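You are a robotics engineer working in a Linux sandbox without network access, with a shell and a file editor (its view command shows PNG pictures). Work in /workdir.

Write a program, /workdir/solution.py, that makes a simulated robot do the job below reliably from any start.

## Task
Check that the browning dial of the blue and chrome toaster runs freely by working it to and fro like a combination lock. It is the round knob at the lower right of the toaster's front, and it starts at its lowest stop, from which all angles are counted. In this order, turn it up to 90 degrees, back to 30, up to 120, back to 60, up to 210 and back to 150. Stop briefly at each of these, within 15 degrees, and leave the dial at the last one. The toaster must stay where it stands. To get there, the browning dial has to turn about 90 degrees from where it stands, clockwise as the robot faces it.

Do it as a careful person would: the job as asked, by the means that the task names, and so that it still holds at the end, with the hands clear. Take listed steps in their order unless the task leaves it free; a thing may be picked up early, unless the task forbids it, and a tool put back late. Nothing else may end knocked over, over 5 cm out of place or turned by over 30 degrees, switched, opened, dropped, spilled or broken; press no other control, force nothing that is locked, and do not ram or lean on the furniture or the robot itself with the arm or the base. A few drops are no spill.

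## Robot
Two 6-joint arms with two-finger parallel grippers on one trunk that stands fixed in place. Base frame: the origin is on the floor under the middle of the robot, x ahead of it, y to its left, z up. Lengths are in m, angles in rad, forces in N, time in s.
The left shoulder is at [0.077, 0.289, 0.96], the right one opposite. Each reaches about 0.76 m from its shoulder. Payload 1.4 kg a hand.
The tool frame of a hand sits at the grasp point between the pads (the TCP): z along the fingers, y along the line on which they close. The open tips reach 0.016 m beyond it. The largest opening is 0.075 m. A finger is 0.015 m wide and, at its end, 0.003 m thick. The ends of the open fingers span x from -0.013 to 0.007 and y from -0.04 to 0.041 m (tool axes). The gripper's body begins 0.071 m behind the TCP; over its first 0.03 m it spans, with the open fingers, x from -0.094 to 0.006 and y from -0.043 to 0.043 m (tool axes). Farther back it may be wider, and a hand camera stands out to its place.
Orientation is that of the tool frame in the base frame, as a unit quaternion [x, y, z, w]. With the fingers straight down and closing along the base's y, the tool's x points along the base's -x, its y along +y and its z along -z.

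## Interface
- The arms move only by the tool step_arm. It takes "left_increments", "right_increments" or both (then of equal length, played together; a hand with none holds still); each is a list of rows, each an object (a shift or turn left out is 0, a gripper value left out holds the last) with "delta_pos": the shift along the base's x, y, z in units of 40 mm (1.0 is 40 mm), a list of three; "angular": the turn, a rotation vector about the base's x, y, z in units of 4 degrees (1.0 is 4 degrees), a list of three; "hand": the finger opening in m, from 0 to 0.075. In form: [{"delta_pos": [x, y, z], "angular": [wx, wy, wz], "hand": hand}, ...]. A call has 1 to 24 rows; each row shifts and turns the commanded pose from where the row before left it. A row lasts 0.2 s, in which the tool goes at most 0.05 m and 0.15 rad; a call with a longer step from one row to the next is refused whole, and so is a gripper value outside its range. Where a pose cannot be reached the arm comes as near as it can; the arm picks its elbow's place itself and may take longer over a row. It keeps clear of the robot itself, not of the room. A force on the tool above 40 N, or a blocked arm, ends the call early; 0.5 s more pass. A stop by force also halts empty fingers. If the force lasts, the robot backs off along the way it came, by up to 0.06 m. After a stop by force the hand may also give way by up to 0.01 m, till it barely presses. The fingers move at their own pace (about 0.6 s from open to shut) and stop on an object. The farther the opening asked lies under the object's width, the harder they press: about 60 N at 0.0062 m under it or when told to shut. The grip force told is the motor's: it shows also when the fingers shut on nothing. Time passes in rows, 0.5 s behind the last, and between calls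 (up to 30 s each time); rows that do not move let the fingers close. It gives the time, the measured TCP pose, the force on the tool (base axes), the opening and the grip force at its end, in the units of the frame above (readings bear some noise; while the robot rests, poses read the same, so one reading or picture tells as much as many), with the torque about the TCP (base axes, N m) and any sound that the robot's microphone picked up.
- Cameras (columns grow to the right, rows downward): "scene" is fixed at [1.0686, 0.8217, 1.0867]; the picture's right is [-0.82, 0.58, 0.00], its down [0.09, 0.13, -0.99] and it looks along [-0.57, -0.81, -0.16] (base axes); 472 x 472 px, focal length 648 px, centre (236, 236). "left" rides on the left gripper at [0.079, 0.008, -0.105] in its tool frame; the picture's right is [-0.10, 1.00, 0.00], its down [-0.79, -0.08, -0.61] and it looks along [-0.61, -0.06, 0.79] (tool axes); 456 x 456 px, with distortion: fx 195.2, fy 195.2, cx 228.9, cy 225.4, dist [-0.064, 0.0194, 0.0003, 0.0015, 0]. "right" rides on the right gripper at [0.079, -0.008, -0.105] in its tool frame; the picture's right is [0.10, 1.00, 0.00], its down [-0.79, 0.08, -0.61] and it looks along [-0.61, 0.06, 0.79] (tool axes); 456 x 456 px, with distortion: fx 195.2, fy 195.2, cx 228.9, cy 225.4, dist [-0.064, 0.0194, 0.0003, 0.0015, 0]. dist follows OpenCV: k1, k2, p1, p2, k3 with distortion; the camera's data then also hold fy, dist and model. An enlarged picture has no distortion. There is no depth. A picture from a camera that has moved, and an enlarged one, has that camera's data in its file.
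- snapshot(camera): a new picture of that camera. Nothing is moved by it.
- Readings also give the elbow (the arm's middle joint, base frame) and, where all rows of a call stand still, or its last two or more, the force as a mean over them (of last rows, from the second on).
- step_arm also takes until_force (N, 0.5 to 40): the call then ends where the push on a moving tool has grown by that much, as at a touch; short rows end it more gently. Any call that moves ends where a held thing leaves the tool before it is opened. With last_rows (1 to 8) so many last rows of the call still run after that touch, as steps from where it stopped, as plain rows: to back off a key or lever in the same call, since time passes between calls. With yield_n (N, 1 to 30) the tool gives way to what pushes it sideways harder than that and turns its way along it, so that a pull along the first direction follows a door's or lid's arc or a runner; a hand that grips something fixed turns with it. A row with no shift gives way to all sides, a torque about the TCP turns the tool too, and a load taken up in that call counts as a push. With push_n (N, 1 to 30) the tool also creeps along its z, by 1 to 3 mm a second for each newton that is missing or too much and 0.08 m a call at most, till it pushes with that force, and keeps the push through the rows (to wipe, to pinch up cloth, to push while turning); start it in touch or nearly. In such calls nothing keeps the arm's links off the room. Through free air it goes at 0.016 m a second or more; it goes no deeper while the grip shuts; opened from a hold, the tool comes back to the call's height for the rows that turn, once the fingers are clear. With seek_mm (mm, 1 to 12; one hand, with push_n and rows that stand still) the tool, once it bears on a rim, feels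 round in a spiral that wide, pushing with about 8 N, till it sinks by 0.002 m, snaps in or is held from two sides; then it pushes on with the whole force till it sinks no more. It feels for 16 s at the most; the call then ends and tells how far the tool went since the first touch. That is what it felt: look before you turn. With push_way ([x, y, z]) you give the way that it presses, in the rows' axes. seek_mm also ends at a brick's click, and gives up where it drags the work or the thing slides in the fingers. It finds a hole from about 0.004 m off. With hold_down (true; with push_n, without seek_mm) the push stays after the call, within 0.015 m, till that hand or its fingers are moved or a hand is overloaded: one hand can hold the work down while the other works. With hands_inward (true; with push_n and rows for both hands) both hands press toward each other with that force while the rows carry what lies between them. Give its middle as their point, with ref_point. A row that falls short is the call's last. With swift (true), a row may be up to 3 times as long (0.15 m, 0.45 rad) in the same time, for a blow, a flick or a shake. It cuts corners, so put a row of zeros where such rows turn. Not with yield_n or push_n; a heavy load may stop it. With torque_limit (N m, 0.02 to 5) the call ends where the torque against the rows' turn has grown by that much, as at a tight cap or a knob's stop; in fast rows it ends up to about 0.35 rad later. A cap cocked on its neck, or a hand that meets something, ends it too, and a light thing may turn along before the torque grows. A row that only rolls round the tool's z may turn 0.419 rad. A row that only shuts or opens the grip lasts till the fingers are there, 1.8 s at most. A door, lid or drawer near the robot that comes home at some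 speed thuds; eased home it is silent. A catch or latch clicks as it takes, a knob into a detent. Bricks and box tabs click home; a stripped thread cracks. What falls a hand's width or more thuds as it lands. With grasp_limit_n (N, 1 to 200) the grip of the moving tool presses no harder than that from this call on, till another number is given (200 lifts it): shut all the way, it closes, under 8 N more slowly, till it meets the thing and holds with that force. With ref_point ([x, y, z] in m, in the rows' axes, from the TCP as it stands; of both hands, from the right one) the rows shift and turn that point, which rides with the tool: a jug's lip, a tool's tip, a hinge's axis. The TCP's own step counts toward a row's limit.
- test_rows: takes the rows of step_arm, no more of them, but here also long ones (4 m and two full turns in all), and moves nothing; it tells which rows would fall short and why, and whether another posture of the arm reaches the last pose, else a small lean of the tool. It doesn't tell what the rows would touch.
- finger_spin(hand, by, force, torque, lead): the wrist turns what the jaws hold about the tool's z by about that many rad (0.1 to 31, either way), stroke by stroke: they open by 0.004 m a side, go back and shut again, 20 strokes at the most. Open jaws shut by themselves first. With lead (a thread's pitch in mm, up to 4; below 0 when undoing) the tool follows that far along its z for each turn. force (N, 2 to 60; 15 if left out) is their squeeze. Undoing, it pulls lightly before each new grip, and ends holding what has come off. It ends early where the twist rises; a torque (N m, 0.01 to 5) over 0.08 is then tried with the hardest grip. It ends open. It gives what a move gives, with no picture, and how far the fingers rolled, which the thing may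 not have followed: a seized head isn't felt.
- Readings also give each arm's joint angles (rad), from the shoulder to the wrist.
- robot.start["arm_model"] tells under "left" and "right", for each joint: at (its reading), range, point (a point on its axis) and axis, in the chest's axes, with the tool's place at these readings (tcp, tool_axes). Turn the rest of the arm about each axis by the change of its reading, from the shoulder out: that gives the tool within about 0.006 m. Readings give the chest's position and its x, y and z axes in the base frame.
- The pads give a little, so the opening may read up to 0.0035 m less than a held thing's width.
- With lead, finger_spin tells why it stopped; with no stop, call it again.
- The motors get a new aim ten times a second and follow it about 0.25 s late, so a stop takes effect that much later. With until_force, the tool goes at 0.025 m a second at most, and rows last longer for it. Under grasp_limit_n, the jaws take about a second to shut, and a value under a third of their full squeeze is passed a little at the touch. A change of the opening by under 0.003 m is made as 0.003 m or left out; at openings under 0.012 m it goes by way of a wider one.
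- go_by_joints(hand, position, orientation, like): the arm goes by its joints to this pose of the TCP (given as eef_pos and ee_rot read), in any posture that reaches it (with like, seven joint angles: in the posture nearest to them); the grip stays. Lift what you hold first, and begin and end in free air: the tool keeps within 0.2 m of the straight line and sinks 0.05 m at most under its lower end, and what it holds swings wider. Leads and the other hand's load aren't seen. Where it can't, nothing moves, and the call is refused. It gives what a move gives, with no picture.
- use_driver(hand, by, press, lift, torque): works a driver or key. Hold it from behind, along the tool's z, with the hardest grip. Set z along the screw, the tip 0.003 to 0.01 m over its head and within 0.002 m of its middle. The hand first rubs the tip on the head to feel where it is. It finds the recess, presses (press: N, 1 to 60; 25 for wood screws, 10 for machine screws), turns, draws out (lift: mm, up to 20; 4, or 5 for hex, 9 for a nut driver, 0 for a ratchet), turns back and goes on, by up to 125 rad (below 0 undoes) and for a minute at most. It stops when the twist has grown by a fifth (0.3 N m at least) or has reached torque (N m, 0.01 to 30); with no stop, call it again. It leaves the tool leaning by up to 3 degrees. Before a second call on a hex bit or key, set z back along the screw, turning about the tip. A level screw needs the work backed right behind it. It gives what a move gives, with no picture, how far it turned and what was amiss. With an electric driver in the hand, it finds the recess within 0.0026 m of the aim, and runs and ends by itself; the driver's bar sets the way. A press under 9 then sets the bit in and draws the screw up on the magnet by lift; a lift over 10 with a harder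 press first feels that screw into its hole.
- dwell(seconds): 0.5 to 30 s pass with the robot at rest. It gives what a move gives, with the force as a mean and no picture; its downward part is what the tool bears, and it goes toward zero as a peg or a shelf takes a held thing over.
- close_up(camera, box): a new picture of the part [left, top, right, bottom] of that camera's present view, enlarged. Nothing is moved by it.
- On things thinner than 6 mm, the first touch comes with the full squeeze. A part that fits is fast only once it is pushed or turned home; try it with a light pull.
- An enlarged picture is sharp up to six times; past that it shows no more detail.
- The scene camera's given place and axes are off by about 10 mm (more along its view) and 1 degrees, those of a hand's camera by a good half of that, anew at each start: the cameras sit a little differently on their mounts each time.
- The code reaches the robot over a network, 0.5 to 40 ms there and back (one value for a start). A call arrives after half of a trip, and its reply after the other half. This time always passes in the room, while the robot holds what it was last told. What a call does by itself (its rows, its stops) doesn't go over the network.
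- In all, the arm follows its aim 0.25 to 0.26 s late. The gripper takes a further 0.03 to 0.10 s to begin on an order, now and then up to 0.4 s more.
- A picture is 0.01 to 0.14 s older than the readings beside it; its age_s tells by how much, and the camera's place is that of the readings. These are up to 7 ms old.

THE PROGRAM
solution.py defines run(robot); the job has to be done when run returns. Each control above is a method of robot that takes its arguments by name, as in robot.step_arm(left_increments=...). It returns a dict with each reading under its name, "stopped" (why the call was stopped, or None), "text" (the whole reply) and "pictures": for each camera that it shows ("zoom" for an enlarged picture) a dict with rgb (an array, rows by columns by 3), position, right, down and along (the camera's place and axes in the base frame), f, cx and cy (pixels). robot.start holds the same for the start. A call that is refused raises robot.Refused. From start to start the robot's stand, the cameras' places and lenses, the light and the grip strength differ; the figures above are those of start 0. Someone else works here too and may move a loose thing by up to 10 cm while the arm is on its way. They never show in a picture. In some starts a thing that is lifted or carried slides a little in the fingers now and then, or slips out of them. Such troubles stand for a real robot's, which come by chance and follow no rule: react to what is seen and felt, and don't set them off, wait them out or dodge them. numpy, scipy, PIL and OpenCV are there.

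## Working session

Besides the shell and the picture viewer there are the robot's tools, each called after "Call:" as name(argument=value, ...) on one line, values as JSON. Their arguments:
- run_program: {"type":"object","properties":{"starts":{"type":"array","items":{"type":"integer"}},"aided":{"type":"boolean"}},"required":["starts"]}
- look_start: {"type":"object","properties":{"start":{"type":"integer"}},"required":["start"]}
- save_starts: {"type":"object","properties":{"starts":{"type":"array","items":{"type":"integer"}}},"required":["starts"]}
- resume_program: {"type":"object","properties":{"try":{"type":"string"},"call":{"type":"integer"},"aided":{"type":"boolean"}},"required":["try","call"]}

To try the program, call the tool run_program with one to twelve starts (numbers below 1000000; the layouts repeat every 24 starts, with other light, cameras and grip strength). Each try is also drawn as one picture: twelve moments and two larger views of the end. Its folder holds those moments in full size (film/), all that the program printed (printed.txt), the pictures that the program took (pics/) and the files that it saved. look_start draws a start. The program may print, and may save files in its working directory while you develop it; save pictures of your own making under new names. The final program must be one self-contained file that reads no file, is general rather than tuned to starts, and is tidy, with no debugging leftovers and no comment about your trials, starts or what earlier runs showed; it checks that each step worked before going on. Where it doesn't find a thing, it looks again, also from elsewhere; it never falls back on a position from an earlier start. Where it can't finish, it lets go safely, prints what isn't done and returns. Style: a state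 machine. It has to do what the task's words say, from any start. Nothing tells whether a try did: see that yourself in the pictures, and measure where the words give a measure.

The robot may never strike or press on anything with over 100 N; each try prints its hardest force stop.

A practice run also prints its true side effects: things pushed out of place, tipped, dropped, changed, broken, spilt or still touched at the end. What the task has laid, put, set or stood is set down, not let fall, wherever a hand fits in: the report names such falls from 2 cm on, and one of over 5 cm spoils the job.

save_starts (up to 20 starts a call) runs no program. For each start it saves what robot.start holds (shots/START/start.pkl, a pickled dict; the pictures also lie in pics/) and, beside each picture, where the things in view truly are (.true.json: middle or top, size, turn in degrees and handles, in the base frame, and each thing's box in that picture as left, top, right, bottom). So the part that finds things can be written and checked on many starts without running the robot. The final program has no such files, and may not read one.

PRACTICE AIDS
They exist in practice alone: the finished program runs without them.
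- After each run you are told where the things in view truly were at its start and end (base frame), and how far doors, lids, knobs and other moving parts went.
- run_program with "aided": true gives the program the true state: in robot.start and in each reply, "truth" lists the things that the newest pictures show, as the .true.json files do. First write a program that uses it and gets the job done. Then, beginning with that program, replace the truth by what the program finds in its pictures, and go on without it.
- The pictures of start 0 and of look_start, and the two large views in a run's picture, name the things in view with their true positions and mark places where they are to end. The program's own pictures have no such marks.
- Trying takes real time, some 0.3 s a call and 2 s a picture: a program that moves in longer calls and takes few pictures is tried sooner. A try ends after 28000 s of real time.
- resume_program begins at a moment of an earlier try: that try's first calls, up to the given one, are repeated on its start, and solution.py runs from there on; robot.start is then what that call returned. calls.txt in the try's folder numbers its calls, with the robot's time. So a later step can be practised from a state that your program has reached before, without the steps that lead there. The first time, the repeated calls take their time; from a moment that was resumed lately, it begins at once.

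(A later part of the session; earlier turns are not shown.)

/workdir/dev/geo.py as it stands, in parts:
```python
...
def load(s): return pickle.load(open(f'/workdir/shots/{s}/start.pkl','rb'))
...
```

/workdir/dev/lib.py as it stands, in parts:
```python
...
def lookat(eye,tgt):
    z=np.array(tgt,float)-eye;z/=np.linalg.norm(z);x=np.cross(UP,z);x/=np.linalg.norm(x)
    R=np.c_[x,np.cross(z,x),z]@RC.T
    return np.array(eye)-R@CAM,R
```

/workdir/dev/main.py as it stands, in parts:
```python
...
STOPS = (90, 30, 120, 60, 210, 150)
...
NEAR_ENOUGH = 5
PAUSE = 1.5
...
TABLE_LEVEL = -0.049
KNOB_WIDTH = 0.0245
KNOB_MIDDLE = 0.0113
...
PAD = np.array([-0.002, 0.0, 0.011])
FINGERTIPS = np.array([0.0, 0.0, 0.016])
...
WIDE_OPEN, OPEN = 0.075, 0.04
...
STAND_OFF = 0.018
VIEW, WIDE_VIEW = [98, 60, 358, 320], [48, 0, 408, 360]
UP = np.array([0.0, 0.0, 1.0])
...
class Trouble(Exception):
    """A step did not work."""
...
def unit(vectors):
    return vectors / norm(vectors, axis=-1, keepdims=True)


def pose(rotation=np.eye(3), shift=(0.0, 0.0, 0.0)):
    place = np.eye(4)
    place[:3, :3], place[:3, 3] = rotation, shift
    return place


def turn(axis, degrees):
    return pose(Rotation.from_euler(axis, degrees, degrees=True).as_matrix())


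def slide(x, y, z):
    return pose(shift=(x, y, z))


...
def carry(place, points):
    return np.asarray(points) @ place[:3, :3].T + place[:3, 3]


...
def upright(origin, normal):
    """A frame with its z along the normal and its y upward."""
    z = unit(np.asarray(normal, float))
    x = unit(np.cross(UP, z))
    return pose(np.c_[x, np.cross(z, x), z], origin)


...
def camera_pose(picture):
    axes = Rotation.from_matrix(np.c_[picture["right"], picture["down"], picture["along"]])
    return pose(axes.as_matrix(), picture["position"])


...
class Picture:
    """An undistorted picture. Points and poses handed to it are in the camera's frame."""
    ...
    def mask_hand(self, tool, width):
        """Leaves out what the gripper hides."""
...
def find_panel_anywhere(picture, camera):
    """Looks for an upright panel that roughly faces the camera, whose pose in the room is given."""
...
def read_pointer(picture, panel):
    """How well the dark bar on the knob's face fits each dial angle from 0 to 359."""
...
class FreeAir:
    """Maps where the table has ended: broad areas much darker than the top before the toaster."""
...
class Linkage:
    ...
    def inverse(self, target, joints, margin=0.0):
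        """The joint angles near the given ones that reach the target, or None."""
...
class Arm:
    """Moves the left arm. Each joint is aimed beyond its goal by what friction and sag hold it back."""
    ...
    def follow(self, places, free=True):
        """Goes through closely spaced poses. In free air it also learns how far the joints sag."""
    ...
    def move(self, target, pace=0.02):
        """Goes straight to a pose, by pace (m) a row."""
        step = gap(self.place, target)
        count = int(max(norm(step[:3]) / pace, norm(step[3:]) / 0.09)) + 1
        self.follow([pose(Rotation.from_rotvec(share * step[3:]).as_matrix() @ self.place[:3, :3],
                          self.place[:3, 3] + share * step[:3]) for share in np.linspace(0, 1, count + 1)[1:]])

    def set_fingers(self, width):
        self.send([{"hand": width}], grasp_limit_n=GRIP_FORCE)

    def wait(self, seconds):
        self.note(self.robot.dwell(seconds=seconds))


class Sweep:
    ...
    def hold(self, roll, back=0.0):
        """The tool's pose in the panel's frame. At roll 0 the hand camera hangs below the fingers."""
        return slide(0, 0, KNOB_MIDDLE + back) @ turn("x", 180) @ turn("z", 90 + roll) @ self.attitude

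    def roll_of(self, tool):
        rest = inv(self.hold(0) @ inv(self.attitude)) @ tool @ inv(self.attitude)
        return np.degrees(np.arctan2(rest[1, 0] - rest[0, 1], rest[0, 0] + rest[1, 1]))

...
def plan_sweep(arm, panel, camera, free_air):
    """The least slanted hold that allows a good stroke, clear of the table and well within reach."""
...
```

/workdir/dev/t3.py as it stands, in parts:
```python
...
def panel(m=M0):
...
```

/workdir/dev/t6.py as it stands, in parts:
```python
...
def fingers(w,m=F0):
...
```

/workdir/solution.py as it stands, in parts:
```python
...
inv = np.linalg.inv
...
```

```bash
cd /workdir; cat > dev/job.py <<'E'


# --------------------------------------------------------------------------------------- job

class Job:
    """The state machine. Each state is a method that returns the next state, or None at the end."""

    def __init__(self, robot):
        self.robot, self.arm = robot, Arm(robot)
        self.mount = inv(self.arm.place) @ camera_pose(robot.start["pictures"]["left"])
        self.calibrated = False
        self.panel = self.free_air = self.sweep = None
        self.stops, self.angle, self.way = list(STOPS), 0.0, 1
        self.strokes_left, self.retries_left = 45, 5

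    def run(self):
        state = self.search
        while state:
            try:
                state = state()
            except (Trouble, self.robot.Refused) as trouble:
                print(f"{state.__name__}: {trouble}")
                state = self.give_up if state == self.recover else self.recover

    # Helpers

    def camera(self):
        return self.arm.place @ self.mount

    def hand(self):
        """The tool's pose in the panel's frame."""
        return inv(self.panel) @ self.arm.place

    def roll(self):
        return self.sweep.roll_of(self.hand())

    def gaze(self, eye, target):
        """Brings the camera to eye, hanging below the hand, with the fingertips before the target."""
        lens = self.mount[:3, 3]
        ahead = unit(FINGERTIPS - lens)
        side = unit(np.cross(ahead, np.cross([0, -1, 0], ahead)))
        sight = pose(np.c_[side, np.cross(-ahead, side), -ahead], lens)
        self.arm.move(upright(eye, np.subtract(eye, target)) @ inv(sight))

    def look(self, box=VIEW):
        picture = Picture(self.robot.close_up(camera="left", box=box)["pictures"]["zoom"])
        if self.calibrated:
            picture.mask_hand(inv(self.mount), self.arm.width)
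        return picture

    def locate(self, doubt=0.012):
        """Takes a picture and corrects the panel's pose by it, as the arm's readings see it from here."""
        for span in (doubt, 0.1):
            picture = self.look()
            support, place = find_panel_near(picture, inv(self.camera()) @ self.panel, span)
            if support > 0.7:
                self.panel = self.camera() @ place
                return picture
        raise Trouble("the toaster is not where it was seen")

    def read_dial(self, picture):
        """Corrects the dial's angle by its pointer. Tells whether the pointer was plainly seen."""
        scores = read_pointer(picture, inv(self.camera()) @ self.panel)
        angles = np.argmax(scores) + np.arange(-180, 180)
        scores = scores[angles % 360]
        if scores[180] < max(0.4, 2 * scores[:155].max(), 2 * scores[205:].max()):
            return False
        weights = np.maximum(scores - 0.8 * scores[180], 0)
        self.angle = (np.average(angles, weights=weights) + 55) % 360 - 55
        return True

    def steer(self, roll, back, tolerance):
        """Brings the pads onto the dial's axis by sight, this far back from the knob."""
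        for _ in range(6):
            target = self.panel @ self.sweep.hold(roll, back)
            for _ in range(3):
                self.arm.move(target, pace=0.006)
                if norm(carry(self.arm.place, PAD) - carry(target, PAD)) < tolerance / 2:
                    break
            picture = self.locate()
            if norm(carry(self.hand(), PAD) - (KNOB_MIDDLE + back) * UP) < tolerance:
                return picture
        raise Trouble("the fingers do not line up with the knob")

    def room(self, way):
        """How far the hand can roll on that way."""
        return way * (self.sweep.rolls[-1 if way > 0 else 0] - self.roll())

    def back_away(self):
        """Lets go, draws the fingers off the knob and lifts the hand."""
        if self.arm.width < OPEN - 0.003:
            self.arm.set_fingers(OPEN)
        if self.panel is not None and carry(self.hand(), PAD)[2] < 0.1:
            for up, back in ((0, 0.025), (0.06, 0.06)):
                self.arm.move(self.panel @ slide(0, up, back) @ self.hand(), pace=0.01)

    # States

    def search(self):
        self.arm.set_fingers(WIDE_OPEN)
        shoulder = self.arm.linkage.points[1]
        for out, bearing in itertools.product((0.29, 0.4), (-20, 10, -50, 40)):
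            eye = carry(slide(*shoulder) @ turn("z", bearing / 2 - 20), (out, 0, 0.06))
            try:
                self.gaze(eye, eye + carry(turn("z", bearing), (0.4, 0, -0.12)))
            except Trouble:
                continue
            support, place = find_panel_anywhere(self.look(), self.camera())
            if support > 0.7:
                self.panel = self.camera() @ place
                return self.inspect
        print("The toaster is nowhere to be seen.")
        return self.give_up

    def inspect(self):
        self.arm.set_fingers(WIDE_OPEN)
        self.gaze(*carry(self.panel, [(-0.02, 0.18, 0.34), (-0.02, 0.12, 0)]))
        self.read_dial(self.locate(doubt=0.06))
        self.free_air = FreeAir(self.look(WIDE_VIEW), inv(self.camera()) @ self.panel)
        return self.approach if self.calibrated else self.calibrate

    def calibrate(self):
        """Finds how the camera sits on the hand, from the fingers' outline against the table."""
        eye, pictures = self.camera()[:3, 3], []
        for left, out in ((0.17, 0.2), (0.1, 0.15), (0.25, 0.25), (0.2, 0.1)):
            try:
                self.gaze(eye, carry(self.panel, (-left, TABLE_LEVEL, out)))
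            except Trouble:
                continue
            pictures.append(self.look())
            support, tool = find_fingers(pictures, self.arm.width, inv(self.mount))
            if support > 0.75:
                self.mount, self.calibrated = inv(tool), True
                return self.approach
        raise Trouble("the fingers do not stand out in the picture")

    def approach(self):
        self.arm.set_fingers(OPEN)
        for up, back in ((0.05, 0.08), (0.015, 0.045)):
            self.sweep = plan_sweep(self.arm, self.panel, self.mount[:3, 3], self.free_air)
            self.arm.move(self.panel @ slide(0, up, 0) @ self.sweep.hold(np.mean(self.sweep.rolls), back))
            self.read_dial(self.locate(doubt=0.04))
        return self.align

    def align(self):
        """Rolls the open hand, clear of the knob, to where the next stroke begins."""
        left = self.stops[0] - self.angle
        low, high = self.sweep.rolls[0], self.sweep.rolls[-1]
        roll = np.clip((high if left > 0 else low) - left - np.sign(left) * NEAR_ENOUGH, low, high)
        if carry(self.hand(), PAD)[2] < KNOB_MIDDLE + 1.5 * STAND_OFF:
            rolls = np.linspace(self.roll(), roll, int(abs(roll - self.roll()) / 5) + 2)
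            self.arm.follow([self.panel @ self.sweep.hold(on_the_way, STAND_OFF) for on_the_way in rolls])
        self.read_dial(self.steer(roll, STAND_OFF, tolerance=0.004))
        return self.grip

    def grip(self):
        self.read_dial(self.steer(self.roll(), 0.0, tolerance=0.0025))
        self.arm.set_fingers(0.0)
        if abs(self.arm.width - KNOB_WIDTH) > 0.004:
            raise Trouble(f"the fingers closed to {self.arm.width:.4f} m, which is not the knob")
        self.read_dial(self.locate())
        return self.decide

    def decide(self):
        """With the knob in the fingers: rest at a stop, turn on, or take a new grip."""
        left = self.stops[0] - self.angle
        if -2 * NEAR_ENOUGH <= left * self.way <= NEAR_ENOUGH:
            return self.rest
        return self.stroke if self.room(np.sign(left)) >= min(abs(left) - NEAR_ENOUGH / 2, 10) else self.release

    def stroke(self):
        self.strokes_left -= 1
        if self.strokes_left < 0:
            print("The dial does not follow the fingers.")
            return self.give_up
        left = self.stops[0] - self.angle
        amount = np.sign(left) * min(abs(left), self.room(np.sign(left)))
        hand, before = self.hand(), self.roll()
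        steps = np.linspace(0, amount, int(abs(amount) / 3) + 2)[1:]
        self.arm.follow([self.panel @ turn("z", -step) @ hand for step in steps], free=False)
        picture = self.locate()
        self.angle += self.roll() - before
        self.read_dial(picture)
        return self.decide

    def rest(self):
        self.arm.wait(PAUSE)
        print(f"Stopped at {self.angle:.0f} degrees for {self.stops.pop(0)}.")
        self.way = -self.way
        return self.decide if self.stops else self.release

    def release(self):
        self.arm.set_fingers(OPEN)
        self.arm.move(self.panel @ self.sweep.hold(self.roll(), STAND_OFF), pace=0.005)
        return self.align if self.stops else self.verify

    def verify(self):
        self.back_away()
        self.read_dial(self.locate(doubt=0.03))
        if abs(self.angle - STOPS[-1]) > 2 * NEAR_ENOUGH:
            self.stops, self.way = [STOPS[-1]], np.sign(STOPS[-1] - self.angle)
            raise Trouble(f"the dial has moved to {self.angle:.0f} degrees")
        print(f"Done: the dial stands at {self.angle:.0f} degrees.")
        return None

    def recover(self):
        self.retries_left -= 1
        if self.retries_left < 0:
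            return self.give_up
        self.back_away()
        return self.search

    def give_up(self):
        try:
            self.back_away()
        except (Trouble, self.robot.Refused) as trouble:
            print(f"The hand could not draw back: {trouble}")
        print(f"Not done: the stops at {self.stops} degrees. The dial stands at about {self.angle:.0f}.")
        return None


def run(robot):
    Job(robot).run()
E
cat > dev/tail.py <<'E'


# ---- development logging
import pickle, builtins
LOG = []
def _wrap(cls, name, after):
    f = getattr(cls, name)
    def g(self, *a, **k):
        r = f(self, *a, **k); after(self, r, a, k); return r
    g.__name__ = name
    setattr(cls, name, g)
class Spy:
    def __init__(s, robot): s._r = robot; s.start = robot.start; s.Refused = robot.Refused; s.job = None
    def __getattr__(s, n):
        def call(**k):
            r = getattr(s._r, n)(**k)
            import inspect as I
            st = [f.function for f in I.stack(0)[1:8]]
            LOG.append(('call', n, st, k, {a: b for a, b in r.items() if not a.startswith(('right', 'chest'))}))
            return r
        return call
def _state(s): return dict(panel=s.panel.copy(), place=s.arm.place.copy(), mount=s.mount.copy(), angle=s.angle, width=s.arm.width, sag=s.arm.sag.copy(), sweep=s.sweep and (s.sweep.attitude, s.sweep.rolls), roll=s.sweep and s.roll(), stops=list(s.stops))
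_wrap(Job, 'locate', lambda s, r, a, k: LOG.append(('locate', _state(s))))
_wrap(Job, 'read_dial', lambda s, r, a, k: LOG.append(('dial', r, s.angle)))
_wrap(Arm, 'follow', lambda s, r, a, k: LOG.append(('follow', a[0][-1], s.place.copy(), s.sag.copy(), s.way.copy(), s.aim.copy())))
_near = find_panel_near
def find_panel_near(*a):
    r = _near(*a); LOG.append(('support', r[0])); return r
_ff = find_fingers
def find_fingers(*a):
    r = _ff(*a); LOG.append(('fingers', r[0])); return r
def print(*a):
    LOG.append(('print', ' '.join(map(str, a))))
    if not str(a[0]).startswith('Stopped'): builtins.print(*a)
def run(robot):
    try:
        Job(Spy(robot)).run()
    finally:
        pickle.dump((LOG, {k: v for k, v in robot.start.items() if k != 'pictures'}), open('log.pkl', 'wb'))
E
cat > dev/build.sh <<'E'
cd /workdir; if [ "$1" = clean ]; then cat dev/main.py dev/job.py > solution.py; else cat dev/main.py dev/job.py dev/tail.py > solution.py; fi; python -c "import solution"
E
sh dev/build.sh; python - <<'E'
import sys;sys.path.insert(0,'/workdir');sys.path.insert(0,'/workdir/dev')
from solution import *
import lib
np.set_printoptions(precision=3,suppress=True,linewidth=170)
st=pickle.load(open('/workdir/shots/0/start.pkl','rb'))
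class R: start=st
j=Job(R);K=j.arm.linkage
def mv(T): builtins.print(T[:3,3],T[:3,0],T[:3,2],K.inverse(T,K.home))
j.arm.move=mv
for out, bearing in itertools.product((0.29, 0.4), (-20, 10, -50, 40)):
    eye = carry(slide(*K.points[1]) @ turn("z", bearing / 2 - 20), (out, 0, 0.06));builtins.print(eye,end=' ')
    j.gaze(eye, eye + carry(turn("z", bearing), (0.4, 0, -0.12)))
builtins.print(lib.lookat(np.array([0.33,0.15,1.02]),[0.75,0,0.92]))
a=np.array([.9397,-.342,0]);Rw=np.c_[np.cross(a,UP),UP,-a]
for c in ((0.690,-0.044,0.809),(0.7605,0.0265,0.809)):
    W=pose(Rw,c);j.gaze(*carry(W, [(-0.02, 0.18, 0.34), (-0.02, 0.12, 0)]))
    for left, out in ((0.17, 0.2), (0.1, 0.15), (0.25, 0.25), (0.2, 0.1)): j.gaze(*carry(W, [(-0.02, 0.18, 0.34), (-left, TABLE_LEVEL, out)]))
E
```

```text
[0.328 0.144 1.02 ] [0.448 0.1   0.991] [-0.728  0.236 -0.643] [ 0.617 -0.181 -0.766] [0.516 0.179 1.696 0.581 1.718 0.156]
[0.357 0.214 1.02 ] [0.483 0.236 0.991] [-0.749 -0.159 -0.643] [ 0.625  0.152 -0.766] [0.229 0.175 1.694 0.629 1.865 0.347]
[0.282 0.084 1.02 ] [ 0.364 -0.014  0.991] [-0.512  0.569 -0.643] [ 0.444 -0.466 -0.766] [ 0.804  0.171  1.708  0.563  1.567 -0.026]
[0.367 0.289 1.02 ] [0.466 0.371 0.991] [-0.569 -0.512 -0.643] [ 0.466  0.444 -0.766] [-0.057  0.16   1.698  0.714  2.001  0.555]
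[0.423 0.089 1.02 ] [0.544 0.045 0.991] [-0.728  0.236 -0.643] [ 0.617 -0.181 -0.766] [0.518 0.645 1.037 0.775 1.72  0.157]
[0.463 0.186 1.02 ] [0.59  0.208 0.991] [-0.749 -0.159 -0.643] [ 0.625  0.152 -0.766] [0.237 0.641 1.035 0.824 1.869 0.353]
[0.36  0.007 1.02 ] [ 0.442 -0.092  0.991] [-0.512  0.569 -0.643] [ 0.444 -0.466 -0.766] [ 0.8    0.633  1.059  0.751  1.565 -0.029]
[0.477 0.289 1.02 ] [0.576 0.371 0.991] [-0.569 -0.512 -0.643] [ 0.466  0.444 -0.766] [-0.043  0.625  1.047  0.905  2.008  0.568]
(array([0.451, 0.107, 0.99 ]), array([[-0.755,  0.264,  0.601],
       [ 0.166,  0.962, -0.215],
       [-0.635, -0.062, -0.77 ]]))
[0.5   0.046 0.975] [-0.653  0.209 -0.728] [ 0.697 -0.21  -0.686] [0.575 0.38  1.56  0.406 1.774 0.184]
[0.462 0.133 0.897] [-0.869 -0.472 -0.15 ] [ 0.114  0.104 -0.988] [0.37  0.724 1.15  1.198 1.709 0.866]
[0.472 0.095 0.897] [-0.985 -0.076 -0.152] [ 0.149  0.048 -0.988] [0.453 0.851 0.929 1.248 1.679 0.526]
[0.445 0.167 0.906] [-0.621 -0.746 -0.24 ] [ 0.127  0.206 -0.97 ] [0.33  0.559 1.379 1.149 1.81  1.204]
[0.483 0.122 0.916] [-0.895 -0.299 -0.332] [ 0.305  0.135 -0.943] [0.427 0.666 1.176 1.069 1.822 0.725]
[0.571 0.116 0.975] [-0.653  0.209 -0.728] [ 0.697 -0.21  -0.686] [0.357 0.502 1.387 0.438 1.618 0.032]
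[0.532 0.204 0.897] [-0.869 -0.472 -0.15 ] [ 0.114  0.104 -0.988] [0.187 1.021 0.615 1.412 1.694 0.681]
[0.542 0.166 0.897] [-0.985 -0.076 -0.152] [ 0.149  0.048 -0.988] None
[0.516 0.238 0.906] [-0.621 -0.746 -0.24 ] [ 0.127  0.206 -0.97 ] [0.137 0.788 1.001 1.252 1.795 1.006]
[0.553 0.193 0.916] [-0.895 -0.299 -0.332] [ 0.305  0.135 -0.943] [0.237 0.896 0.78  1.193 1.775 0.537]
```

```bash
cd /workdir; sed -i 's/((0.17, 0.2), (0.1, 0.15), (0.25, 0.25), (0.2, 0.1))/((0.22, 0.19), (0.25, 0.25), (0.13, 0.12), (0.2, 0.1))/' dev/job.py; sh dev/build.sh
```

```text
(no output)
```

Call:
run_program(starts=[0,1,2], aided=true)

```text
start 0: the program ran to its end; ended at 266 s after 201 calls; force stops 0; side effects: none; picture: runs/007_start0/film.png
truly, at the start (base frame, m): browning dial middle [0.69, -0.044, 0.809], turned to 0.0 degrees (shut 0.0, open 250.0); frozen button middle [0.722, 0.023, 0.837], slid to -0.0 (shut 0.0, open 0.002); peanut butter dollop middle [0.576, 0.406, 0.768]
truly, at the end (base frame, m): browning dial middle [0.69, -0.043, 0.809], turned to 150.3 degrees (shut 0.0, open 250.0); frozen button middle [0.722, 0.024, 0.837], slid to -0.0 (shut 0.0, open 0.002); reheat button middle [0.722, 0.024, 0.813], slid to -0.0 (shut 0.0, open 0.002); cancel button middle [0.722, 0.024, 0.789], slid to -0.0 (shut 0.0, open 0.002); toaster lever middle [0.812, -0.048, 0.865], slid to -0.0 (shut 0.0, open 0.06); toaster middle [0.835, -0.056, 0.841], turned -110.0 degrees; peanut butter dollop middle [0.576, 0.406, 0.768]; topped cracker middle [0.575, 0.406, 0.762], turned -147.0 degrees; pine cone middle [0.981, 0.191, 0.943], turned -115.0 degrees; grinder lid middle [1.027, 0.071, 0.91], turned -135.0 degrees
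truly, parts that move: browning dial turns from 0 (shut) to 250 (open) degrees: 0 at the start, 0 to 210.6 on the way, 150.3 at the end; frozen button slides from 0 (shut) to 2 (open) mm: -0 at the start, -0 to -0 on the way, -0 at the end; toaster lever slides from 0 (shut) to 60 (open) mm: -0 at the start, -0 to -0 on the way, -0 at the end; reheat button slides from 0 (shut) to 2 (open) mm: -0 at the start, -0 to -0 on the way, -0 at the end; cancel button slides from 0 (shut) to 2 (open) mm: -0 at the start, -0 to -0 on the way, -0 at the end; grind button slides from 0 (shut) to 2 (open) mm: -0 at the start, -0 to -0 on the way, -0 at the end
grip: the toaster is not where it was seen
Done: the dial stands at 148 degrees.

start 1: the program ran to its end; ended at 256 s after 194 calls; force stops 0; side effects: none; picture: runs/007_start1/film.png
truly, at the start (base frame, m): browning dial middle [0.76, 0.027, 0.809], turned to 0.0 degrees (shut 0.0, open 250.0)
truly, at the end (base frame, m): browning dial middle [0.763, 0.024, 0.809], turned to 153.5 degrees (shut 0.0, open 250.0); frozen button middle [0.795, 0.091, 0.837], slid to -0.0 (shut 0.0, open 0.002); reheat button middle [0.795, 0.091, 0.813], slid to -0.0 (shut 0.0, open 0.002); cancel button middle [0.795, 0.091, 0.789], slid to -0.0 (shut 0.0, open 0.002); toaster lever middle [0.886, 0.021, 0.865], slid to -0.0 (shut 0.0, open 0.06); toaster middle [0.908, 0.013, 0.841], turned -109.0 degrees; pepper shaker cap middle [1.014, 0.263, 0.864], turned -135.0 degrees; pepper shaker middle [1.014, 0.263, 0.826], turned -135.0 degrees; vinegar cruet cap middle [1.058, 0.221, 0.864], turned -135.0 degrees; vinegar cruet middle [1.058, 0.221, 0.826], turned -135.0 degrees
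truly, parts that move: browning dial turns from 0 (shut) to 250 (open) degrees: 0 at the start, 0 to 210.6 on the way, 153.5 at the end; frozen button slides from 0 (shut) to 2 (open) mm: -0 at the start, -0 to -0 on the way, -0 at the end; reheat button slides from 0 (shut) to 2 (open) mm: -0 at the start, -0 to -0 on the way, -0 at the end; cancel button slides from 0 (shut) to 2 (open) mm: -0 at the start, -0 to -0 on the way, -0 at the end; toaster lever slides from 0 (shut) to 60 (open) mm: -0 at the start, -0 to -0 on the way, -0 at the end
grip: the fingers do not line up with the knob
Done: the dial stands at 153 degrees.

start 2: the program ran to its end; ended at 232 s after 189 calls; force stops 0; side effects: none; picture: runs/007_start2/film.png
truly, at the start (base frame, m): browning dial middle [0.725, -0.009, 0.809], turned to 0.0 degrees (shut 0.0, open 250.0); frozen button middle [0.757, 0.058, 0.837], slid to -0.0 (shut 0.0, open 0.002); reheat button middle [0.757, 0.058, 0.813], slid to -0.0 (shut 0.0, open 0.002); cancel button middle [0.757, 0.058, 0.789], slid to -0.0 (shut 0.0, open 0.002); peanut butter dollop middle [0.611, 0.441, 0.768]; topped cracker middle [0.61, 0.441, 0.762], turned -147.0 degrees; peanut butter dollop middle [0.664, 0.404, 0.769]; topped cracker middle [0.665, 0.405, 0.762], turned -123.0 degrees
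truly, at the end (base frame, m): browning dial middle [0.725, -0.009, 0.809], turned to 152.4 degrees (shut 0.0, open 250.0); frozen button middle [0.757, 0.058, 0.837], slid to -0.0 (shut 0.0, open 0.002); reheat button middle [0.757, 0.058, 0.813], slid to -0.0 (shut 0.0, open 0.002); cancel button middle [0.757, 0.058, 0.789], slid to -0.0 (shut 0.0, open 0.002); toaster lever middle [0.848, -0.013, 0.865], slid to -0.0 (shut 0.0, open 0.06); toaster middle [0.87, -0.021, 0.841], turned -110.0 degrees; topped cracker middle [0.665, 0.405, 0.762], turned -123.0 degrees; pepper shaker cap middle [0.979, 0.227, 0.864], turned -135.0 degrees; peanut butter dollop middle [0.611, 0.441, 0.768]; topped cracker middle [0.61, 0.441, 0.762], turned -147.0 degrees; vinegar cruet cap middle [1.023, 0.186, 0.864], turned -135.0 degrees; pine cone middle [1.017, 0.226, 0.943], turned -115.0 degrees
truly, parts that move: browning dial turns from 0 (shut) to 250 (open) degrees: 0 at the start, 0 to 211.5 on the way, 152.4 at the end; frozen button slides from 0 (shut) to 2 (open) mm: -0 at the start, -0 to -0 on the way, -0 at the end; reheat button slides from 0 (shut) to 2 (open) mm: -0 at the start, -0 to -0 on the way, -0 at the end; cancel button slides from 0 (shut) to 2 (open) mm: -0 at the start, -0 to -0 on the way, -0 at the end; toaster lever slides from 0 (shut) to 60 (open) mm: -0 at the start, -0 to -0 on the way, -0 at the end
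Done: the dial stands at 150 degrees.
```

```bash
cd /workdir; cat > dev/show.py <<'E'
import sys,pickle,importlib.util;import numpy as np
sys.path.insert(0,'/workdir/dev')
from main import *
np.set_printoptions(precision=1,suppress=True,linewidth=190,floatmode='fixed')
def load(run): return pickle.load(open(f'/workdir/runs/{run}/log.pkl','rb'))
STATES='search inspect calibrate approach align grip decide stroke rest release verify recover give_up'.split()
def show(run,lo=0,hi=1e9,follow=True):
    LOG,start=load(run);n=0;tr='';sup=[];state='';F=''
    for e in LOG:
        if e[0]=='call':
            n+=1;state=next((f for f in e[2] if f in STATES),state);r=e[4]
            if 'left_ft_force' in r: F=f"F{np.array(r['left_ft_force'])} w{r['left_width']*1000:.1f}"
            if r.get('truth'):
                d=[x for x in r['truth'] if 'dial' in x['name']]
                if d: tr=f"true {d[0].get('stands_at',d[0].get('turned_to',''))} {np.array(d[0]['centre'])*1000}"
        if not lo<=n<=hi: continue
        if e[0]=='call' and e[1]=='step_arm' and 'hand' in e[3]['left_increments'][0]: print(n,state,'hand',e[3]['left_increments'][0]['hand'],F,r['left_grasp_force'])
        if e[0]=='support': sup.append(round(float(e[1]),2))
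        if e[0]=='fingers': print(n,'fingers',round(e[1],2))
        if e[0]=='print': print(n,'>>>',e[1],sup);sup=[]
        if e[0]=='follow' and follow: print(n,'   ',state,'miss',(carry(e[2],PAD)-carry(e[1],PAD))*1000,'sag',np.degrees(e[3]),e[4].astype(int),F)
        if e[0]=='locate':
            s=e[1];H=inv(s['panel'])@s['place'];att=''
            if s['sweep']:
                att=Rotation.from_matrix(((turn('x',180)@turn('z',90+s['roll'])).T@H)[:3,:3]).as_euler('YXZ',degrees=True)[:2]
            print(n,state,'sup',sup,'pad',(carry(H,PAD)-KNOB_MIDDLE*UP)*1000,f"roll {s['roll'] or 0:.1f}",att,'panel',s['panel'][:3,3]*1000,end=' ');sup=[]
        if e[0]=='dial': print('dial',e[1],f'{e[2]:.1f}',tr)
    print([ (s[1]['sweep'][1][0],s[1]['sweep'][1][-1]) for s in LOG if s[0]=='locate' and s[1]['sweep']][-1])
if __name__=='__main__': show(sys.argv[1],*map(int,sys.argv[2:]))
E
python - <<'E'
import pickle
L,s=pickle.load(open('/workdir/runs/007_start1/log.pkl','rb'))
print([e[4]['truth'][0] for e in L if e[0]=='call' and e[4].get('truth')][20])
E
python dev/show.py 007_start1 0 75
```

```text
{'name': 'browning dial', 'centre': [0.76, 0.027, 0.809], 'handles': [[0.758, 0.027, 0.809]], 'moves': 'turns', 'axis': [0.94, -0.34, 0.0], 'pivot': [0.768, 0.024, 0.809], 'now': 0.0, 'shut_open': [0.0, 250.0]}
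1 search hand 0.075 F[0.2 1.2 0.5] w74.9 0.1
2     search miss [-2.2  0.1 -5.4] sag [-0.1 -0.1 -0.3  0.1 -0.1 -0.0] [ 1  1  1 -1  1 -1] F[3.0 0.1 2.7] w74.9
4 inspect hand 0.075 F[-0.1  0.6  1.8] w74.9 0.0
5     inspect miss [ 0.5  1.4 -1.1] sag [-0.0 -0.2 -0.3  0.0  0.0  0.1] [-1  1 -1  1 -1 -1] F[-4.0  0.5 -0.5] w74.9
6 inspect sup [0.96, 0.96, 0.96, 0.95, 0.97] pad [-21.0 166.2 188.5] roll 0.0  panel [774.4  30.3 818.7] dial True 3.0 true  [760.0  27.0 809.0]
8     calibrate miss [ 0.4 -1.4  0.3] sag [-0.1 -0.3  0.1 -0.1  0.0  0.0] [-1  1 -1  1 -1  1] F[-11.6   1.9  -3.0] w74.9
9 fingers 0.97
10 approach hand 0.04 F[-4.0  0.1 -0.8] w38.8 0.1
11     approach miss [1.1 0.4 0.4] sag [-0.0 -0.4  0.2 -0.2  0.1 -0.0] [ 1  1 -1 -1 -1  1] F[-0.8  1.0 -0.5] w38.8
12 approach sup [0.96] pad [-15.3  49.9  74.9] roll -60.2 [ 5.6 -7.9] panel [765.9  18.7 819.3] dial True 0.8 true  [760.0  27.0 809.0]
13     approach miss [2.1 1.3 3.4] sag [ 0.0 -0.4  0.4 -0.1  0.0  0.0] [-1  1 -1  1 -1  1] F[-10.5   2.5   4.8] w38.8
14 approach sup [0.95] pad [-1.5 19.7 43.4] roll -67.2 [ 9.8 -7.9] panel [766.3  19.3 818.3] dial True 1.1 true  [760.0  27.0 809.0]
15     align miss [-2.1 -0.2  0.2] sag [ 0.0 -0.1 -0.1  0.1  0.2 -0.0] [-1  1 -1  1 -1  1] F[-12.4   3.2   6.4] w38.8
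16     align miss [0.8 0.2 1.4] sag [ 0.1 -0.2  0.0  0.1  0.2  0.1] [-1  1 -1  1  1 -1] F[ 3.3 -1.2 -1.5] w38.8
17 align sup [0.89] pad [ 0.1  1.3 16.0] roll -89.9 [10.2 -8.0] panel [765.4  20.3 818.5] dial True -0.1 true  [760.0  27.0 809.0]
18     grip miss [-1.7 -0.5  0.5] sag [ 0.0  0.1 -0.6  0.6  0.2  0.1] [ 1  1 -1  1  1 -1] F[-8.9  2.4  4.7] w38.8
19     grip miss [ 1.0  1.9 -0.6] sag [ 0.1  0.0 -0.4  0.6  0.2  0.2] [-1  1 -1  1  1 -1] F[-10.3   2.8   4.0] w38.8
20     grip miss [-1.7 -1.0 -5.2] sag [ 0.1 -0.1 -0.5  0.4  0.3  0.2] [ 1 -1  1  1 -1  1] F[ 6.3 -2.3 -5.4] w38.8
21 grip sup [0.86] pad [-1.8 -6.2  2.0] roll -90.0 [10.0 -8.9] panel [764.6  16.9 819.6] 22     grip miss [2.3 0.6 7.0] sag [ 0.1  0.1 -0.2  0.2  0.3 -0.0] [ 1 -1 -1 -1  1  1] F[-4.1  1.9 -0.7] w39.2
23     grip miss [ 0.2 -0.1  1.1] sag [ 0.1  0.0 -0.2  0.4  0.2  0.1] [ 1  1  1 -1  1 -1] F[ 1.7 -0.8  1.1] w38.8
24 grip sup [0.79] pad [-0.1  3.1 -0.6] roll -89.8 [10.0 -7.6] panel [764.4  16.9 817.5] 25     grip miss [-1.5 -0.6 -6.3] sag [ 0.0 -0.1 -0.3  0.3  0.1 -0.1] [1 1 1 1 1 1] F[-3.7  0.7  2.5] w38.8
26     grip miss [-1.3  1.5  0.3] sag [ 0.1  0.3 -0.9  0.7  0.2  0.0] [-1 -1 -1 -1 -1 -1] F[-6.4  0.6  0.7] w38.8
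27     grip miss [-1.2 -1.1 -0.1] sag [ 0.0  0.4 -1.3  1.1  0.1  0.0] [ 1  1 -1  1  1  1] F[-14.1   4.4   5.7] w38.8
28 grip sup [0.78] pad [1.3 0.4 0.8] roll -89.8 [ 9.9 -7.9] panel [764.4  16.7 817.1] dial True 2.6 true  [760.0  26.0 809.0]
29 grip hand 0.0 F[-6.4  1.6  3.1] w24.5 11.9
30 grip sup [0.8] pad [ 1.2 -0.1 -0.1] roll -90.0 [ 9.4 -7.3] panel [763.7  17.0 817.9] dial True 0.2 true  [760.0  26.0 809.0]
31     stroke miss [1.4 0.2 1.4] sag [ 0.0  0.4 -1.3  1.1  0.1  0.0] [ 1 -1  1  1  1 -1] F[ 7.0 -0.8 -3.3] w24.5
32 stroke sup [0.91] pad [ 0.9 -1.2  0.4] roll -45.2 [ 9.2 -7.0] panel [765.7  17.2 819.5] dial True 45.1 true  [760.0  26.0 809.0]
33 release hand 0.04 F[ 0.4  0.6 -0.7] w40.3 0.2
34     release miss [ 2.1  1.6 -1.9] sag [ 0.1  0.2 -0.8  0.6 -0.0  0.2] [-1 -1  1 -1  1 -1] F[ 4.2 -1.7 -3.6] w40.3
35     align miss [-0.2 -0.3 -1.2] sag [ 0.1  0.1 -0.7  0.3  0.0  0.1] [-1  1 -1 -1 -1  1] F[-11.7   1.4   6.1] w40.3
36     align miss [ 0.6  0.5 -2.5] sag [ 0.1 -0.0 -0.6  0.2 -0.1  0.2] [-1  1  1 -1  1 -1] F[ 2.7 -0.6  0.2] w40.3
37     align miss [-0.2  0.8  0.2] sag [ 0.1 -0.1 -0.5  0.3  0.2  0.2] [-1 -1  1 -1 -1  1] F[ 8.2 -2.5 -5.6] w40.3
38 align sup [0.88] pad [ 2.1  0.0 17.1] roll -90.2 [10.4 -8.7] panel [765.4  20.3 820.1] dial True 45.2 true  [760.0  26.0 809.0]
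39     grip miss [-0.0 -0.3  0.9] sag [ 0.1  0.0 -0.6  0.2  0.1  0.1] [-1  1 -1  1  1  1] F[-11.4   3.3   4.8] w40.3
40 grip sup [0.81] pad [-1.3  3.5  0.4] roll -90.6 [10.2 -8.0] panel [765.5  18.6 817.5] 41     grip miss [-0.2 -0.3 -0.8] sag [ 0.1 -0.0 -0.7  0.4 -0.0  0.0] [ 1  1 -1  1  1 -1] F[-11.6   3.7   5.2] w40.3
42 grip sup [0.83] pad [-2.2 -0.9 -0.1] roll -90.2 [ 9.6 -7.9] panel [764.4  16.3 817.5] dial True 40.2 true  [761.0  26.0 809.0]
43 grip hand 0.0 F[-5.9  2.2  2.6] w24.5 10.8
44 grip sup [0.87] pad [-1.6 -0.3 -1.1] roll -90.0 [ 9.3 -7.2] panel [763.8  16.3 818.2] dial True 39.3 true  [761.0  26.0 809.0]
45     stroke miss [1.3 0.1 1.4] sag [ 0.1 -0.0 -0.7  0.4 -0.0  0.0] [ 1 -1  1  1  1 -1] F[ 9.4 -3.6 -4.7] w24.5
46 stroke sup [0.89] pad [-1.1  0.8 -0.4] roll -45.1 [ 8.5 -6.8] panel [765.9  16.5 819.8] dial True 82.6 true  [761.0  26.0 809.0]
47 release hand 0.04 F[ 7.9 -1.8 -3.5] w40.3 0.1
48     release miss [ 0.3 -1.6 -0.2] sag [ 0.0 -0.2 -0.5  0.6 -0.0  0.1] [ 1 -1  1 -1  1 -1] F[ 9.0 -3.2 -4.0] w40.3
49     align miss [ 0.6 -0.5  2.0] sag [ 0.0 -0.1 -0.4  0.5  0.0  0.2] [-1  1 -1 -1 -1  1] F[-6.0  1.4  3.6] w40.3
50     align miss [0.8 0.2 0.8] sag [ 0.0 -0.2 -0.2  0.4 -0.0 -0.0] [-1  1  1 -1  1  1] F[-3.2  0.4  1.5] w40.3
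51 align sup [0.9] pad [ 3.3  2.8 17.5] roll -57.7 [10.5 -8.0] panel [767.5  20.2 818.0] 52     align miss [ 0.0 -0.2  0.7] sag [ 0.0 -0.2 -0.2  0.4  0.1  0.1] [-1  1  1 -1  1 -1] F[ 0.7 -0.7  2.8] w40.3
53 align sup [0.9] pad [ 0.3  0.7 18.1] roll -57.3 [10.3 -7.9] panel [767.8  20.3 818.0] dial True 83.2 true  [761.0  26.0 809.0]
54     grip miss [-1.0 -1.8  1.8] sag [-0.0  0.0 -0.5  0.6  0.1 -0.0] [ 1  1 -1  1  1  1] F[-11.3   3.7   5.0] w40.3
55     grip miss [0.6 1.1 1.3] sag [ 0.0  0.1 -0.5  0.7  0.0  0.0] [-1  1 -1  1  1 -1] F[-7.2  2.2  2.4] w40.3
56     grip miss [-0.4 -1.0 -1.0] sag [-0.0 -0.0 -0.5  0.8 -0.0  0.1] [ 1  1 -1  1  1 -1] F[-8.1  3.0  2.8] w40.3
57 grip sup [0.86] pad [-2.3 -0.6  0.0] roll -57.0 [ 9.6 -8.1] panel [766.6  17.1 817.6] dial True 84.1 true  [761.0  26.0 809.0]
58 grip hand 0.0 F[ 1.5 -0.5  0.2] w24.5 11.9
59 grip sup [0.9] pad [-0.5  0.1 -1.0] roll -57.0 [ 9.8 -7.8] panel [767.3  19.1 818.3] dial True 83.2 true  [760.0  26.0 809.0]
60     stroke miss [-0.3 -1.8  1.3] sag [-0.0 -0.0 -0.5  0.8 -0.0  0.1] [ 1 -1  1  1  1 -1] F[ 9.4 -2.6 -3.3] w24.5
61 stroke sup [0.88] pad [-0.7 -0.1 -2.0] roll -50.4 [ 9.1 -7.5] panel [766.0  17.5 819.7] dial True 89.0 true  [760.0  26.0 809.0]
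62 >>> Stopped at 89 degrees for 90. []
63     stroke miss [-0.9  1.4 -1.2] sag [-0.0 -0.0 -0.5  0.8 -0.0  0.1] [-1  1 -1 -1 -1  1] F[-8.6  1.6  4.3] w24.1
64 stroke sup [0.82] pad [-0.7 -0.3 -2.2] roll -89.9 [ 9.5 -8.5] panel [764.8  18.6 818.1] dial True 51.4 true  [760.0  26.0 809.0]
65 release hand 0.04 F[ 0.5  0.3 -0.1] w40.3 0.0
66     release miss [-0.0  0.5 -4.4] sag [-0.0 -0.2 -0.3  0.4  0.0  0.2] [-1 -1  1 -1 -1 -1] F[ 8.8 -3.3 -4.6] w40.3
67     align miss [0.8 0.7 0.8] sag [ 0.0 -0.2 -0.2  0.3  0.1  0.2] [ 1 -1  1  1  1 -1] F[-1.9  0.3  0.0] w40.3
68     align miss [0.9 0.6 2.5] sag [ 0.1 -0.1 -0.2  0.3  0.1  0.1] [ 1 -1  1 -1  1  1] F[ 6.3 -2.5 -3.1] w40.3
69     align miss [-0.3 -0.8 -0.0] sag [ 0.0 -0.1 -0.2  0.3  0.0  0.0] [ 1  1  1 -1  1 -1] F[-4.5  1.7  3.2] w40.3
70 align sup [0.89] pad [-1.2  0.2 19.7] roll -63.8 [10.4 -7.8] panel [765.8  16.3 818.0] dial True 50.4 true  [760.0  26.0 809.0]
71     grip miss [-0.1 -0.0  1.0] sag [ 0.1 -0.1 -0.2  0.3  0.2 -0.1] [ 1  1 -1  1  1  1] F[-6.7  2.3  2.6] w40.3
72 grip sup [0.85] pad [0.3 1.3 0.2] roll -63.9 [10.2 -7.9] panel [766.1  16.6 817.7] dial True 51.2 true  [760.0  26.0 809.0]
73 grip hand 0.0 F[-1.4  0.9  0.2] w24.1 11.2
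74 grip sup [0.85] pad [ 0.5 -0.4 -0.9] roll -63.9 [ 9.5 -8.1] panel [765.5  16.5 818.3] dial True 50.9 true  [760.0  26.0 809.0]
75     stroke miss [ 0.2  1.3 -0.0] sag [ 0.1 -0.1 -0.2  0.3  0.2 -0.1] [-1  1 -1 -1 -1  1] F[-9.0  2.1  3.6] w24.1
(-90, -30)
```

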